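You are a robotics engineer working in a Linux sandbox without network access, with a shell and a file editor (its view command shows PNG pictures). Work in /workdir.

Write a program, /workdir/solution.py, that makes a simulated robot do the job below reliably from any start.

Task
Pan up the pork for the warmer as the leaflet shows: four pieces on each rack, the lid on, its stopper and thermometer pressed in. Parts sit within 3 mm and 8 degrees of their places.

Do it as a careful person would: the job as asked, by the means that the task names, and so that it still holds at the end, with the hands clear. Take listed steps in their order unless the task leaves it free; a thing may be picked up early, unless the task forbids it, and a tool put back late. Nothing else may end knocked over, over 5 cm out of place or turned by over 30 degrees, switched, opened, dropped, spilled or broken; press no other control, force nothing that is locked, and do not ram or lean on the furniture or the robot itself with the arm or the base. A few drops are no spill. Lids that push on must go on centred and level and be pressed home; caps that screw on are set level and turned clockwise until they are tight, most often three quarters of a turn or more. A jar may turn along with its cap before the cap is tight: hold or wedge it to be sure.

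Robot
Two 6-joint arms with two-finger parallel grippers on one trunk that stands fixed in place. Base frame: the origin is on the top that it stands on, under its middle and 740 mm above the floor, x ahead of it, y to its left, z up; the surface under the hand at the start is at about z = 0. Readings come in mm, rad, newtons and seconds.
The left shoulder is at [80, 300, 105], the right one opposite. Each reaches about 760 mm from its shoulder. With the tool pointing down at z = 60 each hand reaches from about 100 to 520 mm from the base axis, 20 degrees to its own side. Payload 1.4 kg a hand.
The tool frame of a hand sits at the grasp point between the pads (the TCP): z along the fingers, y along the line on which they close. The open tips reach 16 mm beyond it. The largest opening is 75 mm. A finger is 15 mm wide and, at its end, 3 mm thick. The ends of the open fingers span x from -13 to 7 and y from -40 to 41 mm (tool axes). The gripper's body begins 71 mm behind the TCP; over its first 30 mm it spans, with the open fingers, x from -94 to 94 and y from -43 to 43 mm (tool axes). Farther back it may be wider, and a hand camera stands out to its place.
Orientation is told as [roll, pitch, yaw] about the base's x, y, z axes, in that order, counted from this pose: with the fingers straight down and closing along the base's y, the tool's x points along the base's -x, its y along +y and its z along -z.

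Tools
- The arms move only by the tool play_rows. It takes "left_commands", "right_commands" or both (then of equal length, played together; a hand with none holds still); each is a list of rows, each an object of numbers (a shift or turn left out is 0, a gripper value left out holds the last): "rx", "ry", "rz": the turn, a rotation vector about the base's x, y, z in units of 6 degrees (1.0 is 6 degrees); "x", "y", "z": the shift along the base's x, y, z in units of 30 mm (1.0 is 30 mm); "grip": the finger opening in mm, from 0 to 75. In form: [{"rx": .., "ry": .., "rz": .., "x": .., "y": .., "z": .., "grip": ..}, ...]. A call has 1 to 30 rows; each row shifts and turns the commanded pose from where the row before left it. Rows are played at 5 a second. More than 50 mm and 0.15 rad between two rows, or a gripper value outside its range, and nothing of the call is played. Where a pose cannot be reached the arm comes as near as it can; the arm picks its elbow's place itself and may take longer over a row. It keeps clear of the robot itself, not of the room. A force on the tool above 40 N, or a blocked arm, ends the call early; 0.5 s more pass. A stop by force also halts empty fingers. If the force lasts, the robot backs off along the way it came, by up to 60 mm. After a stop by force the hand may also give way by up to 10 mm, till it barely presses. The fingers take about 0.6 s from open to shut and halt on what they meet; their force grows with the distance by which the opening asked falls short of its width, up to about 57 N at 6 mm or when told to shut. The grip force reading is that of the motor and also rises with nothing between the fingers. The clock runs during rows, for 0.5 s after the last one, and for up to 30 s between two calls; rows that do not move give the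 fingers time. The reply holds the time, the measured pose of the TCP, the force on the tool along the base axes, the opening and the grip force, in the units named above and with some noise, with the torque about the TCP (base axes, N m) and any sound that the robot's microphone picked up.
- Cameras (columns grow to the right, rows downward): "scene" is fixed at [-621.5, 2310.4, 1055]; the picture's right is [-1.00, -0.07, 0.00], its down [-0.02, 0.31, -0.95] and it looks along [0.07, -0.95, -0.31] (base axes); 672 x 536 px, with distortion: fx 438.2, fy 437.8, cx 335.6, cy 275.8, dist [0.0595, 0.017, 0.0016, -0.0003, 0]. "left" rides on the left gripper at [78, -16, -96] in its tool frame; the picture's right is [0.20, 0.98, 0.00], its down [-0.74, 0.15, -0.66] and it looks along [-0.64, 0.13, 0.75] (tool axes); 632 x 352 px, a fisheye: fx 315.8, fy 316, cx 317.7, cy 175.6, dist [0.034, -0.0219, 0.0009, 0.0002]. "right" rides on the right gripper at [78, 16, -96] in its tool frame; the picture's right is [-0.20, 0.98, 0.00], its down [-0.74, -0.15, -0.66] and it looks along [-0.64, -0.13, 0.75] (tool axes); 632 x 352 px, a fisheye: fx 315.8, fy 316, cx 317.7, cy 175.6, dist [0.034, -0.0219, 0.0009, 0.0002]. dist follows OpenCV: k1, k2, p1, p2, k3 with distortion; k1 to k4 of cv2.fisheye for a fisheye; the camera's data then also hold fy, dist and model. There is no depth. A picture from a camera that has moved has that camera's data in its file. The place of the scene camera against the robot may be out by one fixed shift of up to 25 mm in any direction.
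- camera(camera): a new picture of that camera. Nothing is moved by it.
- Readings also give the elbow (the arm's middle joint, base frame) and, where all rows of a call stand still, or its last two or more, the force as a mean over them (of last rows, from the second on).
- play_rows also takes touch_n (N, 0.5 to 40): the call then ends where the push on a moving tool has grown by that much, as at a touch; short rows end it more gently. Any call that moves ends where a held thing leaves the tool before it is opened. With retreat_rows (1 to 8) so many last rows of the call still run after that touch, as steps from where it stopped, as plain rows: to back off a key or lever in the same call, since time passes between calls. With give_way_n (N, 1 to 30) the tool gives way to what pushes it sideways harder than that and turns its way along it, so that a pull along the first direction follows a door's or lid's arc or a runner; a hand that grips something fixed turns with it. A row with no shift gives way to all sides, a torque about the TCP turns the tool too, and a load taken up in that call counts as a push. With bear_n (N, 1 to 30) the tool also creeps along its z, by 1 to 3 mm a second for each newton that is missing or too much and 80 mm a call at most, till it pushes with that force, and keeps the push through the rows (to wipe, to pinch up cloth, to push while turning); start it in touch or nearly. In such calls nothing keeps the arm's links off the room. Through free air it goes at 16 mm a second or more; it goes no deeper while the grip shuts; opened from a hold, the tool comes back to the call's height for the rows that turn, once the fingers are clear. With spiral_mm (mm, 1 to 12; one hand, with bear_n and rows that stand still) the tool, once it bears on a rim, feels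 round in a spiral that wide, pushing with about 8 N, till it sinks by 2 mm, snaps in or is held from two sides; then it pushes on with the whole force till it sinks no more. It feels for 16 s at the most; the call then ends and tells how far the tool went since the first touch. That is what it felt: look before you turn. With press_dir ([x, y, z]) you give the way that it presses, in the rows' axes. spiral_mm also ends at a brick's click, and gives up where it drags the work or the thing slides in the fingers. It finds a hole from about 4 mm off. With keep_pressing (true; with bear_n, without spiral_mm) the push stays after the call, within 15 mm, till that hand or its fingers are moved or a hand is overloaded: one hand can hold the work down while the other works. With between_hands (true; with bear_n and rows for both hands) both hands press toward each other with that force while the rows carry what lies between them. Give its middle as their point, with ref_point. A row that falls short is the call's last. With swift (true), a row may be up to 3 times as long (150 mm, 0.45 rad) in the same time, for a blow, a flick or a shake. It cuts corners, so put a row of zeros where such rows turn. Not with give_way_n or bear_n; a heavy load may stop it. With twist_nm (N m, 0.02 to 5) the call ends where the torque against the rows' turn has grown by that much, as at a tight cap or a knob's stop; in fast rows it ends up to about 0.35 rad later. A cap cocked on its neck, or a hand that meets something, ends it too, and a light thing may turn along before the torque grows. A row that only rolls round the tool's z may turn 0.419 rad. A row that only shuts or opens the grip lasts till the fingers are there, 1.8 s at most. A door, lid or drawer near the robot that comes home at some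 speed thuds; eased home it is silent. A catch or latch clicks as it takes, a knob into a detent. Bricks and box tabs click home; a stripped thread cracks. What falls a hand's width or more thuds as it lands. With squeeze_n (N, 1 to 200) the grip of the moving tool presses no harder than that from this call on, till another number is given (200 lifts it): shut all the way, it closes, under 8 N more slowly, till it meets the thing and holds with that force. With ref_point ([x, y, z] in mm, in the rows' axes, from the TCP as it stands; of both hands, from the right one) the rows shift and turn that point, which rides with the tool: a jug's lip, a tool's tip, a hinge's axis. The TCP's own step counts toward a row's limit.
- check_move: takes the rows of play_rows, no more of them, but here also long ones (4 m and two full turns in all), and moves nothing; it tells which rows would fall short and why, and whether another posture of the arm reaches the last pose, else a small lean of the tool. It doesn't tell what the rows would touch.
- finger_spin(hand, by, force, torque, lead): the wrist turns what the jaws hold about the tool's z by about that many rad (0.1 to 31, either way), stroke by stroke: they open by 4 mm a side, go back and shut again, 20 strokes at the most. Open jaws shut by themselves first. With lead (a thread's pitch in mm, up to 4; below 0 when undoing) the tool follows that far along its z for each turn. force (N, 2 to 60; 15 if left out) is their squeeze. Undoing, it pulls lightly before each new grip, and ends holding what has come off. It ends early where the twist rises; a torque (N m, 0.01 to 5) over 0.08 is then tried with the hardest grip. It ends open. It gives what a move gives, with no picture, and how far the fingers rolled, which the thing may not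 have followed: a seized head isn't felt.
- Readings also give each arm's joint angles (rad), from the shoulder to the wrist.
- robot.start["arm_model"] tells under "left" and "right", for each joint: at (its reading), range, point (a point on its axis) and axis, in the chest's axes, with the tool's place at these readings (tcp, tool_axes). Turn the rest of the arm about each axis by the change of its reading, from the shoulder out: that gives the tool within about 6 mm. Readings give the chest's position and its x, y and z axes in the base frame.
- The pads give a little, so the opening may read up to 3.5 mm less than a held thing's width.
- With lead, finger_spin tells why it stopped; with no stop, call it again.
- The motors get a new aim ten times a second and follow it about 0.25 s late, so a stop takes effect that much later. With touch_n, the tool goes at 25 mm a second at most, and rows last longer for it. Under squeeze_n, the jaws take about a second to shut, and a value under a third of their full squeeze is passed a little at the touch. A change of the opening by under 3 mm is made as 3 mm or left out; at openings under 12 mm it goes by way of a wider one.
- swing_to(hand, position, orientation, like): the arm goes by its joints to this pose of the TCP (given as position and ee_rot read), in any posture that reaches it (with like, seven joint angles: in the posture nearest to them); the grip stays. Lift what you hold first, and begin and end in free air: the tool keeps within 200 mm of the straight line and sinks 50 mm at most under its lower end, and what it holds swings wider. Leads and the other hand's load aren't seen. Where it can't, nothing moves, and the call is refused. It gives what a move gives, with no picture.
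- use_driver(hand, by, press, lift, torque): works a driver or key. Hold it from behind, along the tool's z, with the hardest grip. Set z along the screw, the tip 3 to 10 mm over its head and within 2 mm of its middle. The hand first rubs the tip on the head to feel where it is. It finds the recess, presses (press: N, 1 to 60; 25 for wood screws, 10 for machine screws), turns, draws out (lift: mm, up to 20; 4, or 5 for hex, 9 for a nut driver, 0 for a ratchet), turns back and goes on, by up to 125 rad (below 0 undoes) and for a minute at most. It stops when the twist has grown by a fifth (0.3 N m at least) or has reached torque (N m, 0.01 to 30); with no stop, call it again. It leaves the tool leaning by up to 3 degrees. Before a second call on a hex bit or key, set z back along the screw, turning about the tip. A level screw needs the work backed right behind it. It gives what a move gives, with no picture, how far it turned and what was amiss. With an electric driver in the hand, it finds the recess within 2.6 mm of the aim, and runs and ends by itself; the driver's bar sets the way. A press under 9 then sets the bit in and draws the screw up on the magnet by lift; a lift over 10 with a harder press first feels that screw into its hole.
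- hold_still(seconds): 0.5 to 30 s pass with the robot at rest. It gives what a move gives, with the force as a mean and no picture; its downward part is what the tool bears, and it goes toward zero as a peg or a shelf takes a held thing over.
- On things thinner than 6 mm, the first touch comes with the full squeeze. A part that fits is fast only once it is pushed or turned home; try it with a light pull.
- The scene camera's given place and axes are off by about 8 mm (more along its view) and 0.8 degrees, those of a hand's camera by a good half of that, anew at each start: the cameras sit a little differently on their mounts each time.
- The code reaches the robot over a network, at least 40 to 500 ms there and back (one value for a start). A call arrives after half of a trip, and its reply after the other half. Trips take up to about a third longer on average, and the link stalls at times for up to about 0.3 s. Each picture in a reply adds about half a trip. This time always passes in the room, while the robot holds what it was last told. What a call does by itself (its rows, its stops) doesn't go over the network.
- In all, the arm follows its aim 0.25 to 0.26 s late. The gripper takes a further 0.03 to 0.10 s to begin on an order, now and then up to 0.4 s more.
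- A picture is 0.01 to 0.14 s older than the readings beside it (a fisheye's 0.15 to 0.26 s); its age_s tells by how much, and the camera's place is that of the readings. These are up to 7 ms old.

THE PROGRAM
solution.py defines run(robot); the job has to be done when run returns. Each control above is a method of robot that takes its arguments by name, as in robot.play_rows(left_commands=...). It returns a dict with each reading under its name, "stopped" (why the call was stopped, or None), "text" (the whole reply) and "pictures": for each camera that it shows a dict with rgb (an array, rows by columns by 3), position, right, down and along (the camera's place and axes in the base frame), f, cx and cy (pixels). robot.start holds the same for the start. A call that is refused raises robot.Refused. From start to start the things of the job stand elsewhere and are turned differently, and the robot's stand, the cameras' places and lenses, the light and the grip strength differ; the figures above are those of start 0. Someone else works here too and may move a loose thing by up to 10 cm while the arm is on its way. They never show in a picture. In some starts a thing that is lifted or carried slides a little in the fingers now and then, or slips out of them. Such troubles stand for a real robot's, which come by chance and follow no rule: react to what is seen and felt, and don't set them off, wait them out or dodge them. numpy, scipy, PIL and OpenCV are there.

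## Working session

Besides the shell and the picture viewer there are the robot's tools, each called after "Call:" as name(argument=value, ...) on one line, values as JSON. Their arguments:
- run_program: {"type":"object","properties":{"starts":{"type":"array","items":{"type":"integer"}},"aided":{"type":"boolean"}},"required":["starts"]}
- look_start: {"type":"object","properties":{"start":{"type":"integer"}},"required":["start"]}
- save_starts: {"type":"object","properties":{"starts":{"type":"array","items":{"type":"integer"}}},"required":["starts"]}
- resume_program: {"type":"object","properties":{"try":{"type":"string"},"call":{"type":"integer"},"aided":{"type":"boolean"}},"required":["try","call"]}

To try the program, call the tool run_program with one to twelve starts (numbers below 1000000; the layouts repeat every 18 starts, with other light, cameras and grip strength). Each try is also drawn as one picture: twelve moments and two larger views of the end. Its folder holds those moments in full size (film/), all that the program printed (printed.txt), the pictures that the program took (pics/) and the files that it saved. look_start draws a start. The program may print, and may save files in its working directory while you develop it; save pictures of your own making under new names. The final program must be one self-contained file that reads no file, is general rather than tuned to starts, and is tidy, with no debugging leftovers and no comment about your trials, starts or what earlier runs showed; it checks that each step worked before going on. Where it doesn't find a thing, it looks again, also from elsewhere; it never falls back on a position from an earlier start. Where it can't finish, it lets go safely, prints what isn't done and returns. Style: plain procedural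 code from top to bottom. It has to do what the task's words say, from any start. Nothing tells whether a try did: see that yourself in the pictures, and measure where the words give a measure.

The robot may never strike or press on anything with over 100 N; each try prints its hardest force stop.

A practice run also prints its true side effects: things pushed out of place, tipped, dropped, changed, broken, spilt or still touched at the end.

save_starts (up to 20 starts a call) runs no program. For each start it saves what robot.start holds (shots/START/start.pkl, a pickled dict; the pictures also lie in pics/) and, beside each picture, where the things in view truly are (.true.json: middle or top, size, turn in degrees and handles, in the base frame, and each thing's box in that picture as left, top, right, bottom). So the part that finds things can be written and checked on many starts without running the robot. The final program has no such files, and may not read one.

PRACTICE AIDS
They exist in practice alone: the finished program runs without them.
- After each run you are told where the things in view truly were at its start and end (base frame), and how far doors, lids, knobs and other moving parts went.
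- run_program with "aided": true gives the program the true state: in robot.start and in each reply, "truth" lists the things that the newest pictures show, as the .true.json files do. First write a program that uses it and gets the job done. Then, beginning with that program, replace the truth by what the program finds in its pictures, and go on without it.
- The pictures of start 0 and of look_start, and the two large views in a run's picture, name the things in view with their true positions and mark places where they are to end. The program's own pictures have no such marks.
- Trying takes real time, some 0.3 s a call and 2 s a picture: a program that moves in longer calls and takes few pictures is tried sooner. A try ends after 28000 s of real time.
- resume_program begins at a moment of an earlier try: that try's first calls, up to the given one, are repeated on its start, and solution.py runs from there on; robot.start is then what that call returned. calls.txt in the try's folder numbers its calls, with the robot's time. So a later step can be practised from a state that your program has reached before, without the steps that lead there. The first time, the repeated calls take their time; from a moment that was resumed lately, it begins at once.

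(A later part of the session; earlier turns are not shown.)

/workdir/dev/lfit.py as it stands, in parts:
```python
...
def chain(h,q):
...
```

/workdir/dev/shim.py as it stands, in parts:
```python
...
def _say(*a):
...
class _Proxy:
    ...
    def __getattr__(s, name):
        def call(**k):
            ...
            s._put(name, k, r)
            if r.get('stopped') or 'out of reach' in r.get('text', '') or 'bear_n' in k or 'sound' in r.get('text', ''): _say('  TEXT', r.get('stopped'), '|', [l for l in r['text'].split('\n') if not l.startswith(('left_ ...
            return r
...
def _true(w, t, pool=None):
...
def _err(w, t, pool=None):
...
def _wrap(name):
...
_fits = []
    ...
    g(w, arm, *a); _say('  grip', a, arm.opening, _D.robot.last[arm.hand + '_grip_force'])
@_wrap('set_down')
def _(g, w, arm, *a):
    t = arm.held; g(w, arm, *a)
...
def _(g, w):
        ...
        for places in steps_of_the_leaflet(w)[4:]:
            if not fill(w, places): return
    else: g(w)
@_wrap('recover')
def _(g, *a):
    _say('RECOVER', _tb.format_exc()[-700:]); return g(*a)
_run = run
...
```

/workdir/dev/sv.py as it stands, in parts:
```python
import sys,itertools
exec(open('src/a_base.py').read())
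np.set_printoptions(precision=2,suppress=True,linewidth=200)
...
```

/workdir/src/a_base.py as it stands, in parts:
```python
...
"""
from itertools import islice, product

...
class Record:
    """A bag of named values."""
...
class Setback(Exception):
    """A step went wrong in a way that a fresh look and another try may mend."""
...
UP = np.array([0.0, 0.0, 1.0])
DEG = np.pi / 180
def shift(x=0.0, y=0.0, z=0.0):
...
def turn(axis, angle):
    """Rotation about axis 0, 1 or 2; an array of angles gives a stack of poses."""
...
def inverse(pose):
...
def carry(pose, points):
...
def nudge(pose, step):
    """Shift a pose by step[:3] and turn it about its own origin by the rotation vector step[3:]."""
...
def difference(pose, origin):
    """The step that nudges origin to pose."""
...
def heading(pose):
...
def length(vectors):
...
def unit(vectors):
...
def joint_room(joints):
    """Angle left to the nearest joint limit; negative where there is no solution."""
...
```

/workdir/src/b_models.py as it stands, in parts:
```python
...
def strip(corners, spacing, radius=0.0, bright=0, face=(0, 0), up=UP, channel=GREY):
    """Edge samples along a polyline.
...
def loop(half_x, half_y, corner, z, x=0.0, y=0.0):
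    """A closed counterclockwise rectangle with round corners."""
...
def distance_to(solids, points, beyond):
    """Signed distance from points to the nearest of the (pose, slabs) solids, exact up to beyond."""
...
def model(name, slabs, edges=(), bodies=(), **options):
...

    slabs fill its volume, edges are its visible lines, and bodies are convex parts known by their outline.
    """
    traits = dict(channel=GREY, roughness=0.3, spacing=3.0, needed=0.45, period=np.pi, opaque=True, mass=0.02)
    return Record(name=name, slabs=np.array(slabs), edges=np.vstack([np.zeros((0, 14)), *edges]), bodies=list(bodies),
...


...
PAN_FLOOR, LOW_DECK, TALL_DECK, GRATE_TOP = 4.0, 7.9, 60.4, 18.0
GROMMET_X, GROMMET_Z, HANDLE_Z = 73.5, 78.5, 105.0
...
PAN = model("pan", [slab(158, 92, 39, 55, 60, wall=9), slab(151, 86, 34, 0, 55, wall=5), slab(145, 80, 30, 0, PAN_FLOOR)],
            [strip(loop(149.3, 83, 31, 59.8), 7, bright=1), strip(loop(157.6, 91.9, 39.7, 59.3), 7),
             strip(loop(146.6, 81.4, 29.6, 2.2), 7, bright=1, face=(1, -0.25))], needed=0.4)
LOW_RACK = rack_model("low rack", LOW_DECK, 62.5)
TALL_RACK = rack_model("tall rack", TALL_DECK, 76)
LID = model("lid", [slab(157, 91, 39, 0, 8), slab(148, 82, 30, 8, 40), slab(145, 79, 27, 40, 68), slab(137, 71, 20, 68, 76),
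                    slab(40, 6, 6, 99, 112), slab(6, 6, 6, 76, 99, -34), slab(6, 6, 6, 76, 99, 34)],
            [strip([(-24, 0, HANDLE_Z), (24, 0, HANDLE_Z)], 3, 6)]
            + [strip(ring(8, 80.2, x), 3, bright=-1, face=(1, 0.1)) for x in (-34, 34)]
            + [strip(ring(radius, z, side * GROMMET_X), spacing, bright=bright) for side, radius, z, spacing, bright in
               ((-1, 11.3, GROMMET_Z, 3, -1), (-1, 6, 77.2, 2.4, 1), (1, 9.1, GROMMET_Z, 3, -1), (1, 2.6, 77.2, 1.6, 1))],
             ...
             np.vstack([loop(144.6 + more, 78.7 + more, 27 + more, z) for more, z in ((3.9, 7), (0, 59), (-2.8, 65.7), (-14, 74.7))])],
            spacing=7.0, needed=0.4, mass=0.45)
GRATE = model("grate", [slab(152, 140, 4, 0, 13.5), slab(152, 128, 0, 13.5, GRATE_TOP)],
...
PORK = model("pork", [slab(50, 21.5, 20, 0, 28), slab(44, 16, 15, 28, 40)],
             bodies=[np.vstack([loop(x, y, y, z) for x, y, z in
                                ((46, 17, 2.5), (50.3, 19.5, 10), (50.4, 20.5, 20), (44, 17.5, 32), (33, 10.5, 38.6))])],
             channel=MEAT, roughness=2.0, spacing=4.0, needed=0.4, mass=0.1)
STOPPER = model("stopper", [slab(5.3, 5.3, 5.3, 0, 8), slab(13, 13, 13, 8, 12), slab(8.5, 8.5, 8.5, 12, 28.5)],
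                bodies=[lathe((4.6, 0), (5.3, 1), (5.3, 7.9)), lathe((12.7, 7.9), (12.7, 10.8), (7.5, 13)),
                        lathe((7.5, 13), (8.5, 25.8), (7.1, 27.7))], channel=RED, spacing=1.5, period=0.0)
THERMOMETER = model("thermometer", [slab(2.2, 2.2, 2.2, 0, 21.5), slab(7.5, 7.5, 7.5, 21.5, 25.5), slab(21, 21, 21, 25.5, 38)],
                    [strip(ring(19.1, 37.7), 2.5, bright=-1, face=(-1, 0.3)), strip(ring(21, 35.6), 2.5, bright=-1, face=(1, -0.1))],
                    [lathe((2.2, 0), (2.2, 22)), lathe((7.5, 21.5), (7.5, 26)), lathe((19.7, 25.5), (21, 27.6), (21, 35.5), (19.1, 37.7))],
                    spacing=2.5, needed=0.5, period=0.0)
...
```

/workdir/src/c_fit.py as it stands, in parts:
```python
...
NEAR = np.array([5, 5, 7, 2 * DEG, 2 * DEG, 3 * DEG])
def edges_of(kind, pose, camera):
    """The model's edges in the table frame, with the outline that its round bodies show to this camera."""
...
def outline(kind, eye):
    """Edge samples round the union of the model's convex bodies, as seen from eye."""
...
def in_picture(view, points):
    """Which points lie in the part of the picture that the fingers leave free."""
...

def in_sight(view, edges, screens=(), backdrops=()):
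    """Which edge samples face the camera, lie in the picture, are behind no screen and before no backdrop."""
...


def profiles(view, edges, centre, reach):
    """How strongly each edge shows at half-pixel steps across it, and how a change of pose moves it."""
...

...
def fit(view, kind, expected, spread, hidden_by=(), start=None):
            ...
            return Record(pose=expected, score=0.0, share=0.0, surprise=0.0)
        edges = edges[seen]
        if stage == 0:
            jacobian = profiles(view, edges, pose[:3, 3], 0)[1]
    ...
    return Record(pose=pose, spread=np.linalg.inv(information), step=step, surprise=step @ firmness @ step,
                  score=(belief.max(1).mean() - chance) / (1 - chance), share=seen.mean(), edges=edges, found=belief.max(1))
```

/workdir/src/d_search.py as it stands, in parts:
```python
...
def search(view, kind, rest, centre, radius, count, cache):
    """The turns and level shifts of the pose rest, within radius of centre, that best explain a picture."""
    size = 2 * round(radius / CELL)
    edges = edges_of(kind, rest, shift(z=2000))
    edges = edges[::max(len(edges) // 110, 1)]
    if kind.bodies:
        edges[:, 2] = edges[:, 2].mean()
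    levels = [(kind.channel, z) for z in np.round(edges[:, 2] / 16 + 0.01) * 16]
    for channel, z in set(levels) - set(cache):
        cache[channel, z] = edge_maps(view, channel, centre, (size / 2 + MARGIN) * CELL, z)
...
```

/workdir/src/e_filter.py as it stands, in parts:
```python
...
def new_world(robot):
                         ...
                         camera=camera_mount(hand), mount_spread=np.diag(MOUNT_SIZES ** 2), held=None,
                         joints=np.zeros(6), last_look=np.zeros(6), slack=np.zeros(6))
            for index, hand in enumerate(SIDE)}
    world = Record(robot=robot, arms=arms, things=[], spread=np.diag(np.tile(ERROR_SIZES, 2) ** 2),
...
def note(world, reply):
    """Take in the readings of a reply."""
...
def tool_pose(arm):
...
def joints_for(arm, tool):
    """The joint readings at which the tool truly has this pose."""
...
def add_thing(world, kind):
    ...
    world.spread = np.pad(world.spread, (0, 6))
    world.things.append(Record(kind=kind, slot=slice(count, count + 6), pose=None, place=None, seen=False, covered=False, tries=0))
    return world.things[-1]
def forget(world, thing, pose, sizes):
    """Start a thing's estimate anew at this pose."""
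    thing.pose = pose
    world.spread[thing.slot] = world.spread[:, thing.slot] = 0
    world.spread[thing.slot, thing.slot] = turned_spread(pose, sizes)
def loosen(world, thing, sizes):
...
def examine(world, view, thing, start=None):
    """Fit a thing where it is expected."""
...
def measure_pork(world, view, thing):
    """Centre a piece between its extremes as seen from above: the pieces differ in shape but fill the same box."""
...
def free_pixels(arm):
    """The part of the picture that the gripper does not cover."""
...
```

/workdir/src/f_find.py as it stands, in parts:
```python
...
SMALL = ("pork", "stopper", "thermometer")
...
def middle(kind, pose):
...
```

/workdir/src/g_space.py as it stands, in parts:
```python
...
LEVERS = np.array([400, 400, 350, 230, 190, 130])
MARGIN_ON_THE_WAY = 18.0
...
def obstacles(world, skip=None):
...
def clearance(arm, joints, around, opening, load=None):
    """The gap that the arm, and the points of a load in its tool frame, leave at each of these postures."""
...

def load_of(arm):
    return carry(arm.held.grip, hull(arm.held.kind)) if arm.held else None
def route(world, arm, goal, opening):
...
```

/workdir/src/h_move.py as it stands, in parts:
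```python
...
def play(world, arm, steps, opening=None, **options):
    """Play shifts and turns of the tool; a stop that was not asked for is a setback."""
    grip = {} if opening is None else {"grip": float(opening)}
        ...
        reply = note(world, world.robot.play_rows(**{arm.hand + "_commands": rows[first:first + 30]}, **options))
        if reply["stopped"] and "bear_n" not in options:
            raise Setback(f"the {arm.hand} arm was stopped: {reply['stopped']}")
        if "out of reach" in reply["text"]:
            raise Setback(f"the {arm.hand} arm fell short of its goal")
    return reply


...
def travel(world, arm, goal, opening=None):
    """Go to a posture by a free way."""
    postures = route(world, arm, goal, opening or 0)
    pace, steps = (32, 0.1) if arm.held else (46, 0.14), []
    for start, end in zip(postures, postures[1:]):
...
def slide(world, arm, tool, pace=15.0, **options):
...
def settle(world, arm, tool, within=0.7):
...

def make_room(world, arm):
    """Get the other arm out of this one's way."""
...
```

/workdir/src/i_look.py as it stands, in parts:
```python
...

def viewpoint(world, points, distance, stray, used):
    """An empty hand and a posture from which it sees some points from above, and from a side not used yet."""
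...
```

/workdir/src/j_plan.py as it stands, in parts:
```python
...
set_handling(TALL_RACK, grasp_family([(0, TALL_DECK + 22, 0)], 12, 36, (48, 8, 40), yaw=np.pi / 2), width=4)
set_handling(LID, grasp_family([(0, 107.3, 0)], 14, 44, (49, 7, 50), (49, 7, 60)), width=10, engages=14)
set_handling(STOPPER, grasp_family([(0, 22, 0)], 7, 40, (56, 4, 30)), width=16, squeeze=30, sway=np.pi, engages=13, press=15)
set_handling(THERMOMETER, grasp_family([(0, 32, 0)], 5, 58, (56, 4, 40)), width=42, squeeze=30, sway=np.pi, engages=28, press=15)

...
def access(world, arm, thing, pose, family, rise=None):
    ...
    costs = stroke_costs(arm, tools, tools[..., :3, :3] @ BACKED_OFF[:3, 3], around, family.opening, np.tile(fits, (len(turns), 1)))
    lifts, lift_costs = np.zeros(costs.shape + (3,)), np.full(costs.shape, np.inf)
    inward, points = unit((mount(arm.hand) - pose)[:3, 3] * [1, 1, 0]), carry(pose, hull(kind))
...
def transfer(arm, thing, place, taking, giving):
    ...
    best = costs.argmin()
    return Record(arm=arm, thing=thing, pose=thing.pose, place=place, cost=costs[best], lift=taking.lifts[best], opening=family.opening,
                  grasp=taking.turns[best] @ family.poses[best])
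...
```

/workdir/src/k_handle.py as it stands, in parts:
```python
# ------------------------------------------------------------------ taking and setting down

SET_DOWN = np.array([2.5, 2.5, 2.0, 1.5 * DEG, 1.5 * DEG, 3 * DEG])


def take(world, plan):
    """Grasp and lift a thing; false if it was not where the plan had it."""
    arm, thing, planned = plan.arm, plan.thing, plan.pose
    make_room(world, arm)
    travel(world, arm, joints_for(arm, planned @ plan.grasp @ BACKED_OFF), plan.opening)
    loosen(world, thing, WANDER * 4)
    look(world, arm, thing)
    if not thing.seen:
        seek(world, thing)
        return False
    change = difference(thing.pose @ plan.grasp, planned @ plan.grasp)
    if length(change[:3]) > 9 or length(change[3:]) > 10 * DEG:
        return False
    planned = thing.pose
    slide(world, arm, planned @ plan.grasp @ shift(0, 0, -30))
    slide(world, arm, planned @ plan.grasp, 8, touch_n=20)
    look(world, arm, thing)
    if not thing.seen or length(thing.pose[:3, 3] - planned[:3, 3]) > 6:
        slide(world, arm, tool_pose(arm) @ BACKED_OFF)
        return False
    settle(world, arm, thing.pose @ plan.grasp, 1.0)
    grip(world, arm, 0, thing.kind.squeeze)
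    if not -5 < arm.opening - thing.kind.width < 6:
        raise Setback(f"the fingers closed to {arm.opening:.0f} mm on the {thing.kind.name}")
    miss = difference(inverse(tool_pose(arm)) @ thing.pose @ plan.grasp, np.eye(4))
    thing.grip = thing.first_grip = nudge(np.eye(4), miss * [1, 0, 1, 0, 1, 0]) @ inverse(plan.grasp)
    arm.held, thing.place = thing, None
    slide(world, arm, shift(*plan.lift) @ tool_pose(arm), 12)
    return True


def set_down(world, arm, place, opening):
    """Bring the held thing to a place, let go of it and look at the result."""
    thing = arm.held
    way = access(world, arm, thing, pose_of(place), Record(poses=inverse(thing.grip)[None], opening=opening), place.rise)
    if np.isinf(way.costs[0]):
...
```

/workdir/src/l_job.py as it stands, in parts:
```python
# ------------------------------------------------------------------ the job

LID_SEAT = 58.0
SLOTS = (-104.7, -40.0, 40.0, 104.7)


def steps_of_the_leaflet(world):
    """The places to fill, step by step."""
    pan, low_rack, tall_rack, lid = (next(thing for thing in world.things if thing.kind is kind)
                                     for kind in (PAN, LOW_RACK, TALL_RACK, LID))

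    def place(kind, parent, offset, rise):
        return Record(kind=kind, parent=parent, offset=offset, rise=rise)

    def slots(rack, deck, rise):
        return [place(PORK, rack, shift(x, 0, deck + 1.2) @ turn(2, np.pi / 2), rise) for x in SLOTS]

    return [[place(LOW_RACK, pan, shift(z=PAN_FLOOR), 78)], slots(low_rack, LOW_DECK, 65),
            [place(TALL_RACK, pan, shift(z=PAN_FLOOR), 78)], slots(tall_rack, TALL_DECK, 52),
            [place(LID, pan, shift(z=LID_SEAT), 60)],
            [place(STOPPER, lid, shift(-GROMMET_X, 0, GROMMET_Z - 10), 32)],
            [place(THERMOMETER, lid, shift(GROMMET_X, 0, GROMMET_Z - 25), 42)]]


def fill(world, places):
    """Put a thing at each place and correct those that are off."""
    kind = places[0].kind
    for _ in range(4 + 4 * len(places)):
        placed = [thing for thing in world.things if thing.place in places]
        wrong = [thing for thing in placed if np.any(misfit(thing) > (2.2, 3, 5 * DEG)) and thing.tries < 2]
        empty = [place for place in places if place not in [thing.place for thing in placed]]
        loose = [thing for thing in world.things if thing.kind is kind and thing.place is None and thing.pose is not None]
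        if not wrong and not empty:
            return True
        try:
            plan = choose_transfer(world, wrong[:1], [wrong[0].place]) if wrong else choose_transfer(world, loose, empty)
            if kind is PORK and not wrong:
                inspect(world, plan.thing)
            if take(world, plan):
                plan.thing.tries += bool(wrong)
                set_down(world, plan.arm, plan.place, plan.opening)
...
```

```bash
cd /workdir; python3 - <<'E'
def sub(f,*pairs):
    s=open('src/'+f).read()
    for a,b in pairs:
        assert s.count(a)==1,(f,a,s.count(a))
        s=s.replace(a,b)
    open('src/'+f,'w').write(s)
open('dev/ed.py','w').write('''def sub(f,*pairs):
    f=f if '/' in f else '/workdir/src/'+f
    s=open(f).read()
    for a,b in pairs:
        assert s.count(a)==1,(f,a,s.count(a))
        s=s.replace(a,b)
    open(f,'w').write(s)
def between(f,a,b,new):
    f=f if '/' in f else '/workdir/src/'+f
    s=open(f).read();i=s.index(a);j=s.index(b,i) if b else len(s)
    open(f,'w').write(s[:i]+new+s[j:])
''')
import sys; sys.path.insert(0,'dev')
from ed import *
sub('b_models.py',
 ('''    slabs fill its volume, edges are its visible lines, and bodies are convex parts known by their outline.
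''','''    slabs fill its volume, edges are its visible lines, and bodies are convex parts known by their outline.
    hints are lines near which that outline mostly runs; they only serve the search.
'''),
 ('opaque=True, mass=0.02)','opaque=True, mass=0.02, hints=[])'),
 ('spacing=7.0, needed=0.4, mass=0.45)','hints=[strip(loop(141, 75, 24, 67), 7)], spacing=7.0, needed=0.4, mass=0.45)'))
between('c_fit.py','def in_sight','def profiles','''def facing(view, edges):
    back = unit(view.camera[:3, 3] - edges[:, :3])
    return (np.sum(back * edges[:, 9:12], 1) >= 0) & (length(np.cross(back, edges[:, 3:6])) > 0.2)


def in_sight(view, edges, screens=(), backdrops=()):
    """Which edge samples face the camera, lie in the picture, are behind no screen and before no backdrop."""
    back = view.camera[:3, 3] - edges[:, :3]
    seen = facing(view, edges) & in_picture(view, edges[:, :3])
    for solids, steps in ((screens, np.r_[0, np.geomspace(4, 260, 24)]), (backdrops, -np.arange(5, 200, 12))):
        if len(solids) and seen.any():
            steps = np.minimum(steps, length(back[seen])[:, None] - 30)
            rays = edges[seen, None, :3] + steps[..., None] * unit(back[seen])[:, None]
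            seen[seen] = distance_to(solids, rays, 1).min(1) > 1
    return seen


''')
sub('c_fit.py',('''        edges = edges[seen]
''','''        share, edges = seen.sum() / max(facing(view, edges).sum(), seen.sum()), edges[seen]
'''),('share=seen.mean()','share=share'))
sub('d_search.py',('''    edges = edges_of(kind, rest, shift(z=2000))
    edges = edges[::max(len(edges) // 110, 1)]
    if kind.bodies:
        edges[:, 2] = edges[:, 2].mean()
''','''    edges = edges_of(kind, rest, shift(z=2000))
    if kind.bodies:
        edges[len(kind.edges):, 2] = edges[len(kind.edges):, 2].mean()
    edges = np.vstack([edges[edges[:, 11] >= 0]] + [hint + np.eye(14)[2] * rest[2, 3] for hint in kind.hints])
    edges = edges[::max(len(edges) // 110, 1)]
'''))
sub('e_filter.py',('seen=False, covered=False, tries=0))','seen=False, checked=False,\n                               covered=False, corrections=0))'),
 ('''    thing.pose = pose
    world.spread[thing.slot] =''','''    thing.pose, thing.checked = pose, False
    world.spread[thing.slot] ='''),
 ('slack=np.zeros(6))\n','slack=np.zeros(6), failures=[])\n'))
sub('h_move.py',('''        if reply["stopped"] and "bear_n" not in options:
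''','''        if reply["stopped"]:
'''),('''            raise Setback(f"the {arm.hand} arm fell short of its goal")
    return reply
''','''            raise Setback(f"the {arm.hand} arm fell short of its goal")
'''),('''    """Play shifts and turns of the tool; a stop that was not asked for is a setback."""''','''    """Play shifts and turns of the tool; any stop is a setback."""'''),
('''def make_room(''','''def press(world, arm, force, **options):
    """Push straight down; true if something snapped home."""
    rows = {arm.hand + "_commands": [{"z": 0.0}] * 20}
    return "snap" in note(world, world.robot.play_rows(**rows, bear_n=force, press_dir=[0, 0, -1], **options))["text"]


def make_room('''),
('''    postures = route(world, arm, goal, opening or 0)
''','''    if joint_room(goal) < 0:
        raise Setback(f"out of the {arm.hand} arm's reach")
    postures = route(world, arm, goal, opening or 0)
'''))
between('i_look.py','def viewpoint',None,'''def viewpoint(world, points, distance, directions, stray, used):
    """An empty hand and a posture from which it sees some points, from near one of the directions but a new one."""
    centre, offers = points.mean(0), []
    screens = solids(thing for thing in world.things if thing.kind.opaque)
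    for arm in [arm for arm in world.arms.values() if not arm.held]:
        wished = unit(world.random.choice(directions, 8000))
        away = unit(world.random.normal(wished, (stray, stray, 0)))
        cameras = np.tile(np.eye(4), (len(away), 1, 1))
        cameras[:, :3, :3] = Rotation.random(len(away), world.random).as_matrix()
        cameras[:, :3, 3] = centre + away * distance * world.random.uniform(0.9, 1.25, (len(away), 1))
        joints = joints_for(arm, cameras @ inverse(arm.camera))
        good = np.flatnonzero((joint_room(joints) > 0.08) & (np.sum(cameras[:, :3, 2] * away, 1) < -0.6))
        hidden = 1 - in_picture(Record(camera=cameras[good], free=free_pixels(arm)), points).mean(1)
        sight_lines = centre + away[good, None] * np.linspace(60, distance, 12)[:, None]
        costs = 5000 * hidden + length((joints[good] - arm.joints) * LEVERS) + 500 * length(away - wished)[good] ** 2
        costs += sum(800 * np.exp(-(length(away[good] - side) / 0.4) ** 2) for side in used)
        costs += 2000 * (distance_to(screens, sight_lines, 5).min(1) < 5)
        costs += 500 * like_failures(arm, cameras[good] @ inverse(arm.camera))
        free = clearance(arm, joints[good], obstacles(world), arm.opening) > MARGIN_ON_THE_WAY
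        offers += [(cost, arm, joints[index], away[index]) for cost, index in zip(costs[free], good[free])]
    if not offers and stray < 0.5:
        return viewpoint(world, points, distance, directions, stray + 0.2, used)
    if not offers:
        raise Setback("no place to look from")
    _, arm, posture, side = min(offers, key=lambda offer: offer[0])
    used.append(side)
    return arm, posture


def surroundings(thing, margin):
    """A grid of points at half a thing's height that reaches beyond it by a margin."""
    half = (np.abs(thing.kind.slabs[:, :2]) + thing.kind.slabs[:, 3:5] + thing.kind.slabs[:, 6:7]).max(0) + margin
    grid = np.array(list(product(np.linspace(-1, 1, 9) * half[0], np.linspace(-1, 1, 5) * half[1], [0])))
    return carry(thing.pose, grid + middle(thing.kind, shift()))


def look_at(world, thing, points, distance, directions=(UP,), stray=0.02, used=None):
    """Go and look at a thing from where these points are in view."""
    arm, posture = viewpoint(world, points, distance, directions, stray, [] if used is None else used)
    make_room(world, arm)
    travel(world, arm, posture)
    return look(world, arm, thing)


def seek(world, thing):
    """Look for a thing from several sides of where it was, and at last on the whole table."""
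    used = []
    for margin, distance in ((30, 240), (80, 320), (80, 320), (80, 320)):
        look_at(world, thing, surroundings(thing, margin), distance, stray=0.4, used=used)
        if thing.seen:
            return
    thing.pose = thing.place = None
    find_missing(world, tour(world, 0.1))


def face_lid(world, view, lid):
    """Turn the lid's frame so that its large grommet is where the picture shows it."""
    poses, scores = lid.pose @ turn(2, [0, np.pi]), []
    for lid.pose in poses:
        scores.append(examine(world, view, lid).score)
    lid.pose = poses[np.argmax(scores)]


def inspect(world, thing):
    """Measure a thing from straight above; a lid on the pan hides it and takes a look from the side as well."""
    view = look_at(world, thing, surroundings(thing, 10), 190 if thing.kind.name in SMALL else 280)
    if not thing.seen:
        return seek(world, thing)
    if thing.kind is PORK:
        measure_pork(world, view, thing)
    if thing.kind is LID and not riders(world, thing):
        face_lid(world, view, thing)
    if thing.kind is LID and thing.place:
        points = np.vstack([surroundings(thing, 10), surroundings(thing.place.parent, 20)])
        corners = np.array(list(product((-0.5, 0.5), (-0.5, 0.5), [0.75]))) @ thing.pose[:3, :3].T
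        look_at(world, thing, points, 360, corners, 0.1)
    thing.checked = True
''')
sub('g_space.py',('def load_of(arm):','''def like_failures(arm, tools):
    """How much these poses of the tool resemble those in which something went wrong."""
    return sum(np.exp(-np.sum(((tools - failed)[..., :3, :] / [0.4, 0.4, 0.4, 100]) ** 2, (-2, -1))) for failed in arm.failures)


def load_of(arm):'''))
sub('j_plan.py',('''    lifts, lift_costs = np.zeros''','''    costs += 2 * like_failures(arm, tools)
    lifts, lift_costs = np.zeros'''),
('grasp_family([(0, 107.3, 0)], 14, 44, (49, 7, 50), (49, 7, 60)), width=10','grasp_family([(0, HANDLE_Z, 0)], 14, 44, (49, 7, 50), (49, 7, 60)), width=12'),
('grasp_family([(0, 22, 0)], 7, 40, (56, 4, 30)), width=16, squeeze=30, sway=np.pi, engages=13, press=15)','grasp_family([(0, 21, 0)], 7, 31, (56, 4, 30)), width=16, sway=np.pi, engages=12, press=25)'),
('width=42, squeeze=30, sway=np.pi, engages=28, press=15)','width=42, sway=np.pi, engages=25, press=20)'))
open('src/k_handle.py','w').write('''# ------------------------------------------------------------------ taking and setting down

SET_DOWN = np.array([2.5, 2.5, 2.0, 1.5 * DEG, 1.5 * DEG, 3 * DEG])


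def goal_of(thing, place):
    """Of the poses that are right at a place, the one that heads most nearly as the thing does."""
    goals = pose_of(place) @ symmetries(thing.kind)
    return goals[np.argmax(goals[:, :3, 0] @ thing.pose[:3, 0])]


def misfit(thing):
    """How far a thing is from its place: sideways, in height and in angle."""
    step = difference(thing.pose, goal_of(thing, thing.place))
    return np.array([length(step[:2]), abs(step[2]), length(step[3:5] if thing.kind.period == 0 else step[3:])])


def grasp(world, plan):
    """Close the fingers on a thing; false if it was not where the plan had it."""
    arm, thing, planned = plan.arm, plan.thing, plan.thing.pose
    make_room(world, arm)
    travel(world, arm, joints_for(arm, planned @ plan.grasp @ BACKED_OFF), plan.opening)
    loosen(world, thing, WANDER * 2)
    look(world, arm, thing)
    if not thing.seen:
        raise Setback(f"the {thing.kind.name} is not seen before the hand")
    change = difference(thing.pose @ plan.grasp, planned @ plan.grasp)
    if length(change[:3]) > 9 or length(change[3:]) > 10 * DEG:
        return False
    planned = thing.pose
    slide(world, arm, planned @ plan.grasp @ shift(0, 0, -30))
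    slide(world, arm, planned @ plan.grasp, 8, touch_n=20)
    look(world, arm, thing)
    if not thing.seen or length(thing.pose[:3, 3] - planned[:3, 3]) > 6:
        raise Setback(f"the {thing.kind.name} is not seen between the fingers")
    settle(world, arm, thing.pose @ plan.grasp, 1.0)
    grip(world, arm, 0, thing.kind.squeeze)
    if not -5 < arm.opening - thing.kind.width < 6:
        raise Setback(f"the fingers closed to {arm.opening:.0f} mm on the {thing.kind.name}")
    miss = difference(inverse(tool_pose(arm)) @ thing.pose @ plan.grasp, np.eye(4))
    thing.grip = thing.first_grip = nudge(np.eye(4), miss * [1, 0, 1, 0, 1, 0]) @ inverse(plan.grasp)
    arm.held, thing.place = thing, None
    return True


def bring(world, arm, place, opening):
    """Carry the held thing to above a place, and on if the place is seen to have moved."""
    thing = arm.held
    for _ in range(3):
        expected = pose_of(place)
        way = access(world, arm, thing, expected, Record(poses=inverse(thing.grip)[None], opening=opening), place.rise)
        if np.isinf(way.costs[0]):
            raise Setback(f"the {thing.kind.name} can't be set down as it is held")
        travel(world, arm, joints_for(arm, shift(*way.lifts[0]) @ expected @ way.turns[0] @ inverse(thing.grip)))
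        look(world, arm, place.parent)
        if length(pose_of(place)[:3, 3] - expected[:3, 3]) < 10:
            return settle(world, arm, shift(*way.lifts[0]) @ goal_of(thing, place) @ inverse(thing.grip), 2.5)
    raise Setback(f"the place of the {thing.kind.name} keeps moving")


def lower(world, arm, place):
    """Lower the held thing onto a place, or press it in."""
    thing, kind = arm.held, arm.held.kind

    def tool_at(height):
        return shift(z=height) @ goal_of(thing, place) @ inverse(thing.grip)

    slide(world, arm, tool_at(kind.engages), 10, touch_n=20)
    look(world, arm)
    settle(world, arm, tool_at(kind.engages))
    if kind.press and place.parent:
        if not (press(world, arm, kind.press) or press(world, arm, 30, spiral_mm=3) or press(world, arm, 30)):
            raise Setback(f"the {kind.name} did not snap in")
    else:
        slide(world, arm, tool_at(1), 5)
        settle(world, arm, tool_at(1))


def release(world, arm, place, opening):
    """Let go of the held thing at a place, draw back and look at it."""
    thing, arm.held = arm.held, None
    forget(world, thing, shift(*thing.pose[:2, 3], pose_of(place)[2, 3]) @ turn(2, heading(thing.pose)), SET_DOWN)
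    thing.place = place if place.parent else None
    grip(world, arm, opening)
    tool = tool_pose(arm)
    slide(world, arm, tool @ shift(0, 0, -25), 10)
    slide(world, arm, tool @ BACKED_OFF)
    look(world, arm, thing)


def still_holds(world, arm):
    note(world, world.robot.hold_still(seconds=0.5))
    return arm.held and -5 < arm.opening - arm.held.kind.width < 6


def set_down(world, plan, close_by):
    """Put the held thing at its place or, if that fails, at some free spot."""
    arm, thing = plan.arm, plan.thing
    for place in chain([plan.place] * 3, islice(free_spots(world, thing), 30)):
        before = tool_pose(arm)
        try:
            if not close_by:
                bring(world, arm, place, plan.opening)
            lower(world, arm, place)
        except Setback as setback:
            print("setback:", setback)
            close_by = False
            if not still_holds(world, arm):
                raise
            if length((tool_pose(arm) - before)[:3, 3]) > 3:
                arm.failures.append(tool_pose(arm))
                slide(world, arm, shift(z=30) @ tool_pose(arm))
        else:
            return release(world, arm, place, plan.opening)
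    raise Setback(f"no spot for the {thing.kind.name}")


def carry_out(world, plan):
    """Take a thing to a place; one that is nearly there is only lifted a little."""
    arm, thing = plan.arm, plan.thing
    close_by = thing.place is plan.place and np.all(misfit(thing) < (10, 8, 12 * DEG))
    if grasp(world, plan):
        thing.corrections += close_by
        if not close_by:
            slide(world, arm, shift(*plan.lift) @ tool_pose(arm), 12)
        set_down(world, plan, close_by)
        if not thing.seen:
            inspect(world, thing)


def recover(world, plan):
    """Let go after a setback, draw the hand back and find the thing again."""
    arm, thing = plan.arm, plan.thing
    arm.failures.append(tool_pose(arm))
    if arm.held:
        if still_holds(world, arm):
            with suppress(Setback):
                slide(world, arm, shift(z=-thing.pose[2, 3]) @ tool_pose(arm), 5, touch_n=6)
        arm.held = None
        forget(world, thing, shift(*thing.pose[:2, 3]) @ turn(2, heading(thing.pose)), NEAR)
    if thing.pose is not None:
        with suppress(Setback):
            grip(world, arm, plan.opening)
        if distance_to(obstacles(world), tool_pose(arm)[None, :3, 3], 30)[0] < 30:
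            with suppress(Setback):
                slide(world, arm, tool_pose(arm) @ shift(0, 0, -45), 10)
        loosen(world, thing, SET_DOWN)
        inspect(world, thing)


''')
open('src/l_job.py','w').write('''# ------------------------------------------------------------------ the job

LID_SEAT = 55.0
SLOTS = (-104.7, -40.0, 40.0, 104.7)
GOOD_ENOUGH = np.array([2.0, 3.0, 5 * DEG])


def steps_of_the_leaflet(world):
    """The places to fill, step by step."""
    pan, low_rack, tall_rack, lid = (next(thing for thing in world.things if thing.kind is kind)
                                     for kind in (PAN, LOW_RACK, TALL_RACK, LID))

    def place(kind, parent, offset, rise):
        return Record(kind=kind, parent=parent, offset=offset, rise=rise)

    def slots(rack, deck, rise):
        return [place(PORK, rack, shift(x, 0, deck + 1.2) @ turn(2, np.pi / 2), rise) for x in SLOTS]

    return [[place(LOW_RACK, pan, shift(z=PAN_FLOOR), 78)], slots(low_rack, LOW_DECK, 65),
            [place(TALL_RACK, pan, shift(z=PAN_FLOOR), 78)], slots(tall_rack, TALL_DECK, 52),
            [place(LID, pan, shift(z=LID_SEAT), 50)],
            [place(STOPPER, lid, shift(-GROMMET_X, 0, GROMMET_Z - 7.9), 30)],
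            [place(THERMOMETER, lid, shift(GROMMET_X, 0, GROMMET_Z - 21.5), 40)]]


def is_off(thing):
    """Whether a placed thing should be moved again; what has snapped in is not pulled out."""
    limits = GOOD_ENOUGH * (3 if thing.kind.press or thing.corrections > 2 else 1)
    return thing.checked and np.any(misfit(thing) > limits)


def fill(world, places):
    """Put a thing at each place, inspect them all and correct those that are off."""
    kind, parent = places[0].kind, places[0].parent
    for _ in range(12 + 8 * len(places)):
        placed = [thing for thing in world.things if thing.place in places]
        loose = [thing for thing in world.things if thing.kind is kind and not thing.place and thing.pose is not None]
        empty = [place for place in places if place not in [thing.place for thing in placed]]
        off, unchecked = [thing for thing in placed if is_off(thing)], [thing for thing in placed if not thing.checked]
        plan = None
        try:
            if parent.pose is None or (empty and not loose):
                find_missing(world, tour(world, 0.1))
            elif off or empty:
                things, targets = (off[:1], [off[0].place]) if off else (loose, empty)
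                plan = choose_transfer(world, [thing for thing in things if thing.checked] or things, targets)
                if plan.thing.checked:
                    carry_out(world, plan)
                else:
                    inspect(world, plan.thing)
            elif unchecked:
                inspect(world, unchecked[0])
            else:
                return True
        except Setback as setback:
            print("setback:", setback)
            if plan:
                with suppress(Setback):
                    recover(world, plan)
    return False


def assemble(world):
    """Follow the leaflet; gives the steps that are not done."""
    steps = steps_of_the_leaflet(world)
    for number, places in enumerate(steps):
        if not fill(world, places):
            return steps[number:]
        if places[0].kind in (TALL_RACK, LID):
            for thing in world.things:
                thing.covered = thing.place is not None and thing.place not in places
    lid_place = steps[-1][0].parent.place
    steps[-1][0].parent.checked = False
    return [] if fill(world, [lid_place]) else [[lid_place]]


def run(robot):
    world = new_world(robot)
    survey(world)
    for places in assemble(world):
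        print(f"not done: {places[0].kind.name} on the {places[0].parent.kind.name}")
    for arm in world.arms.values():
        with suppress(Setback):
            make_room(world, arm)
''')
sub('a_base.py',('from itertools import islice, product','from contextlib import suppress\nfrom itertools import chain, islice, product'))
sub('j_plan.py',('thing=thing, pose=thing.pose, place','thing=thing, place'))
sub('/workdir/dev/shim.py',('''@_wrap('set_down')
def _(g, w, arm, *a):''','''@_wrap('release')
def _(g, w, arm, *a):'''),("or 'sound' in r.get('text', '')","or 'heard' in r.get('text', '')"),
("    _say('RECOVER', _tb.format_exc()[-700:]); return g(*a)","    _say('RECOVER', _tb.format_exc().strip().split('\\n')[-1]); return g(*a)\n@_wrap('seek')\ndef _(g, w, t):\n    _say('SEEK', t.kind.name, _err(w, t)); g(w, t)\n@_wrap('face_lid')\ndef _(g, w, v, t):\n    g(w, v, t); u = _true(w, t); _say('  FACE', [round(f.score, 2) for _, f in _fits[-2:]], u and round((heading(t.pose) / DEG - u['yaw'] + 90) % 360 - 90))"),
("    else: g(w)\n","        return []\n    return g(w)\n"),("if not fill(w, places): return\n","if not fill(w, places): break\n"))
E
dev/mk.sh; OMP_NUM_THREADS=1 python3 dev/t1.py 0 1 2 3 5 6 > /tmp/a.txt & OMP_NUM_THREADS=1 python3 dev/t1.py 7 9 12 14 16 17 > /tmp/b.txt; wait; cat /tmp/a.txt /tmp/b.txt | cut -c1-420
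```

```text
0 39  MISSING thermometer |
1 38 
2 37  pork [ 3.3  0.1 -0.4] -0.2 t0/1 |
3 38  MISSING lid |
5 36  MISSING lid |
6 38  pork [ 0.8  1.3 -3. ] 1.3 t12/2 | pork [ 0.  -3.8  1.9] -1.1 t124/1 |
pork rms [1.17 0.9  0.84 1.04 1.66]
7 40 
9 37  pork [-3.2  0.8 -0.4] 2.5 t0/0 |
12 37 
14 39 
16 38 
17 36  pork [-0.8  0.  -3.8] 1.4 t17/12 |
pork rms [1.31 0.92 0.76 1.17 0.84]
```

```bash
cd /workdir; ls; wc -l src/*.py; ls dev runs | head -100
```

```text
dev
pics
runs
shots
solution.py
src
start0
v
  178 src/a_base.py
  123 src/b_models.py
  159 src/c_fit.py
   65 src/d_search.py
  247 src/e_filter.py
  117 src/f_find.py
  120 src/g_space.py
   81 src/h_move.py
  195 src/i_look.py
  143 src/j_plan.py
  150 src/k_handle.py
   84 src/l_job.py
 1662 total
dev:
b1.py
b2.py
ba.pkl
ba.py
c1.py
cal_start11.pkl
cal_start4.pkl
cam.py
data.py
e1.py
e2.py
e3.py
e4.py
ed.py
f1.py
f2.py
f3.py
f4.py
g1.py
g2.py
g3.py
g4.py
g5.py
geo.py
h.py
items.py
k1.py
k2.py
k3.py
kin.py
layouts.py
lcal.pkl
lcal.py
lcal2.pkl
lcal2.py
leaf.py
lfit.py
lfit2.py
lib.py
logs.py
m.py
mk.sh
mont.py
mount.py
moves.py
o1.py
p1.py
p2.py
p3.py
p4.py
r.py
s1.py
s2.py
shim.py
snap.py
sv.py
sv2.py
t.py
t1.py
t2.py
t3.py
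t4.py
t5.py
t6.py
t7.py
u1.py
u2.py
u3.py
u4.py
u5.py
u6.py
u7.py
u8.py
u9.py
v.py
w1.py
w2.py
w3.py
w4.py
w5.py
w6.py
w7.py
w8.py
ws.py
xlib.py
z.py

runs:
002_start4
003_start4
004_start11
004_start4
005_start4
006_start0
006_start1
006_start12
006_start14
006_start16
006_start17
```

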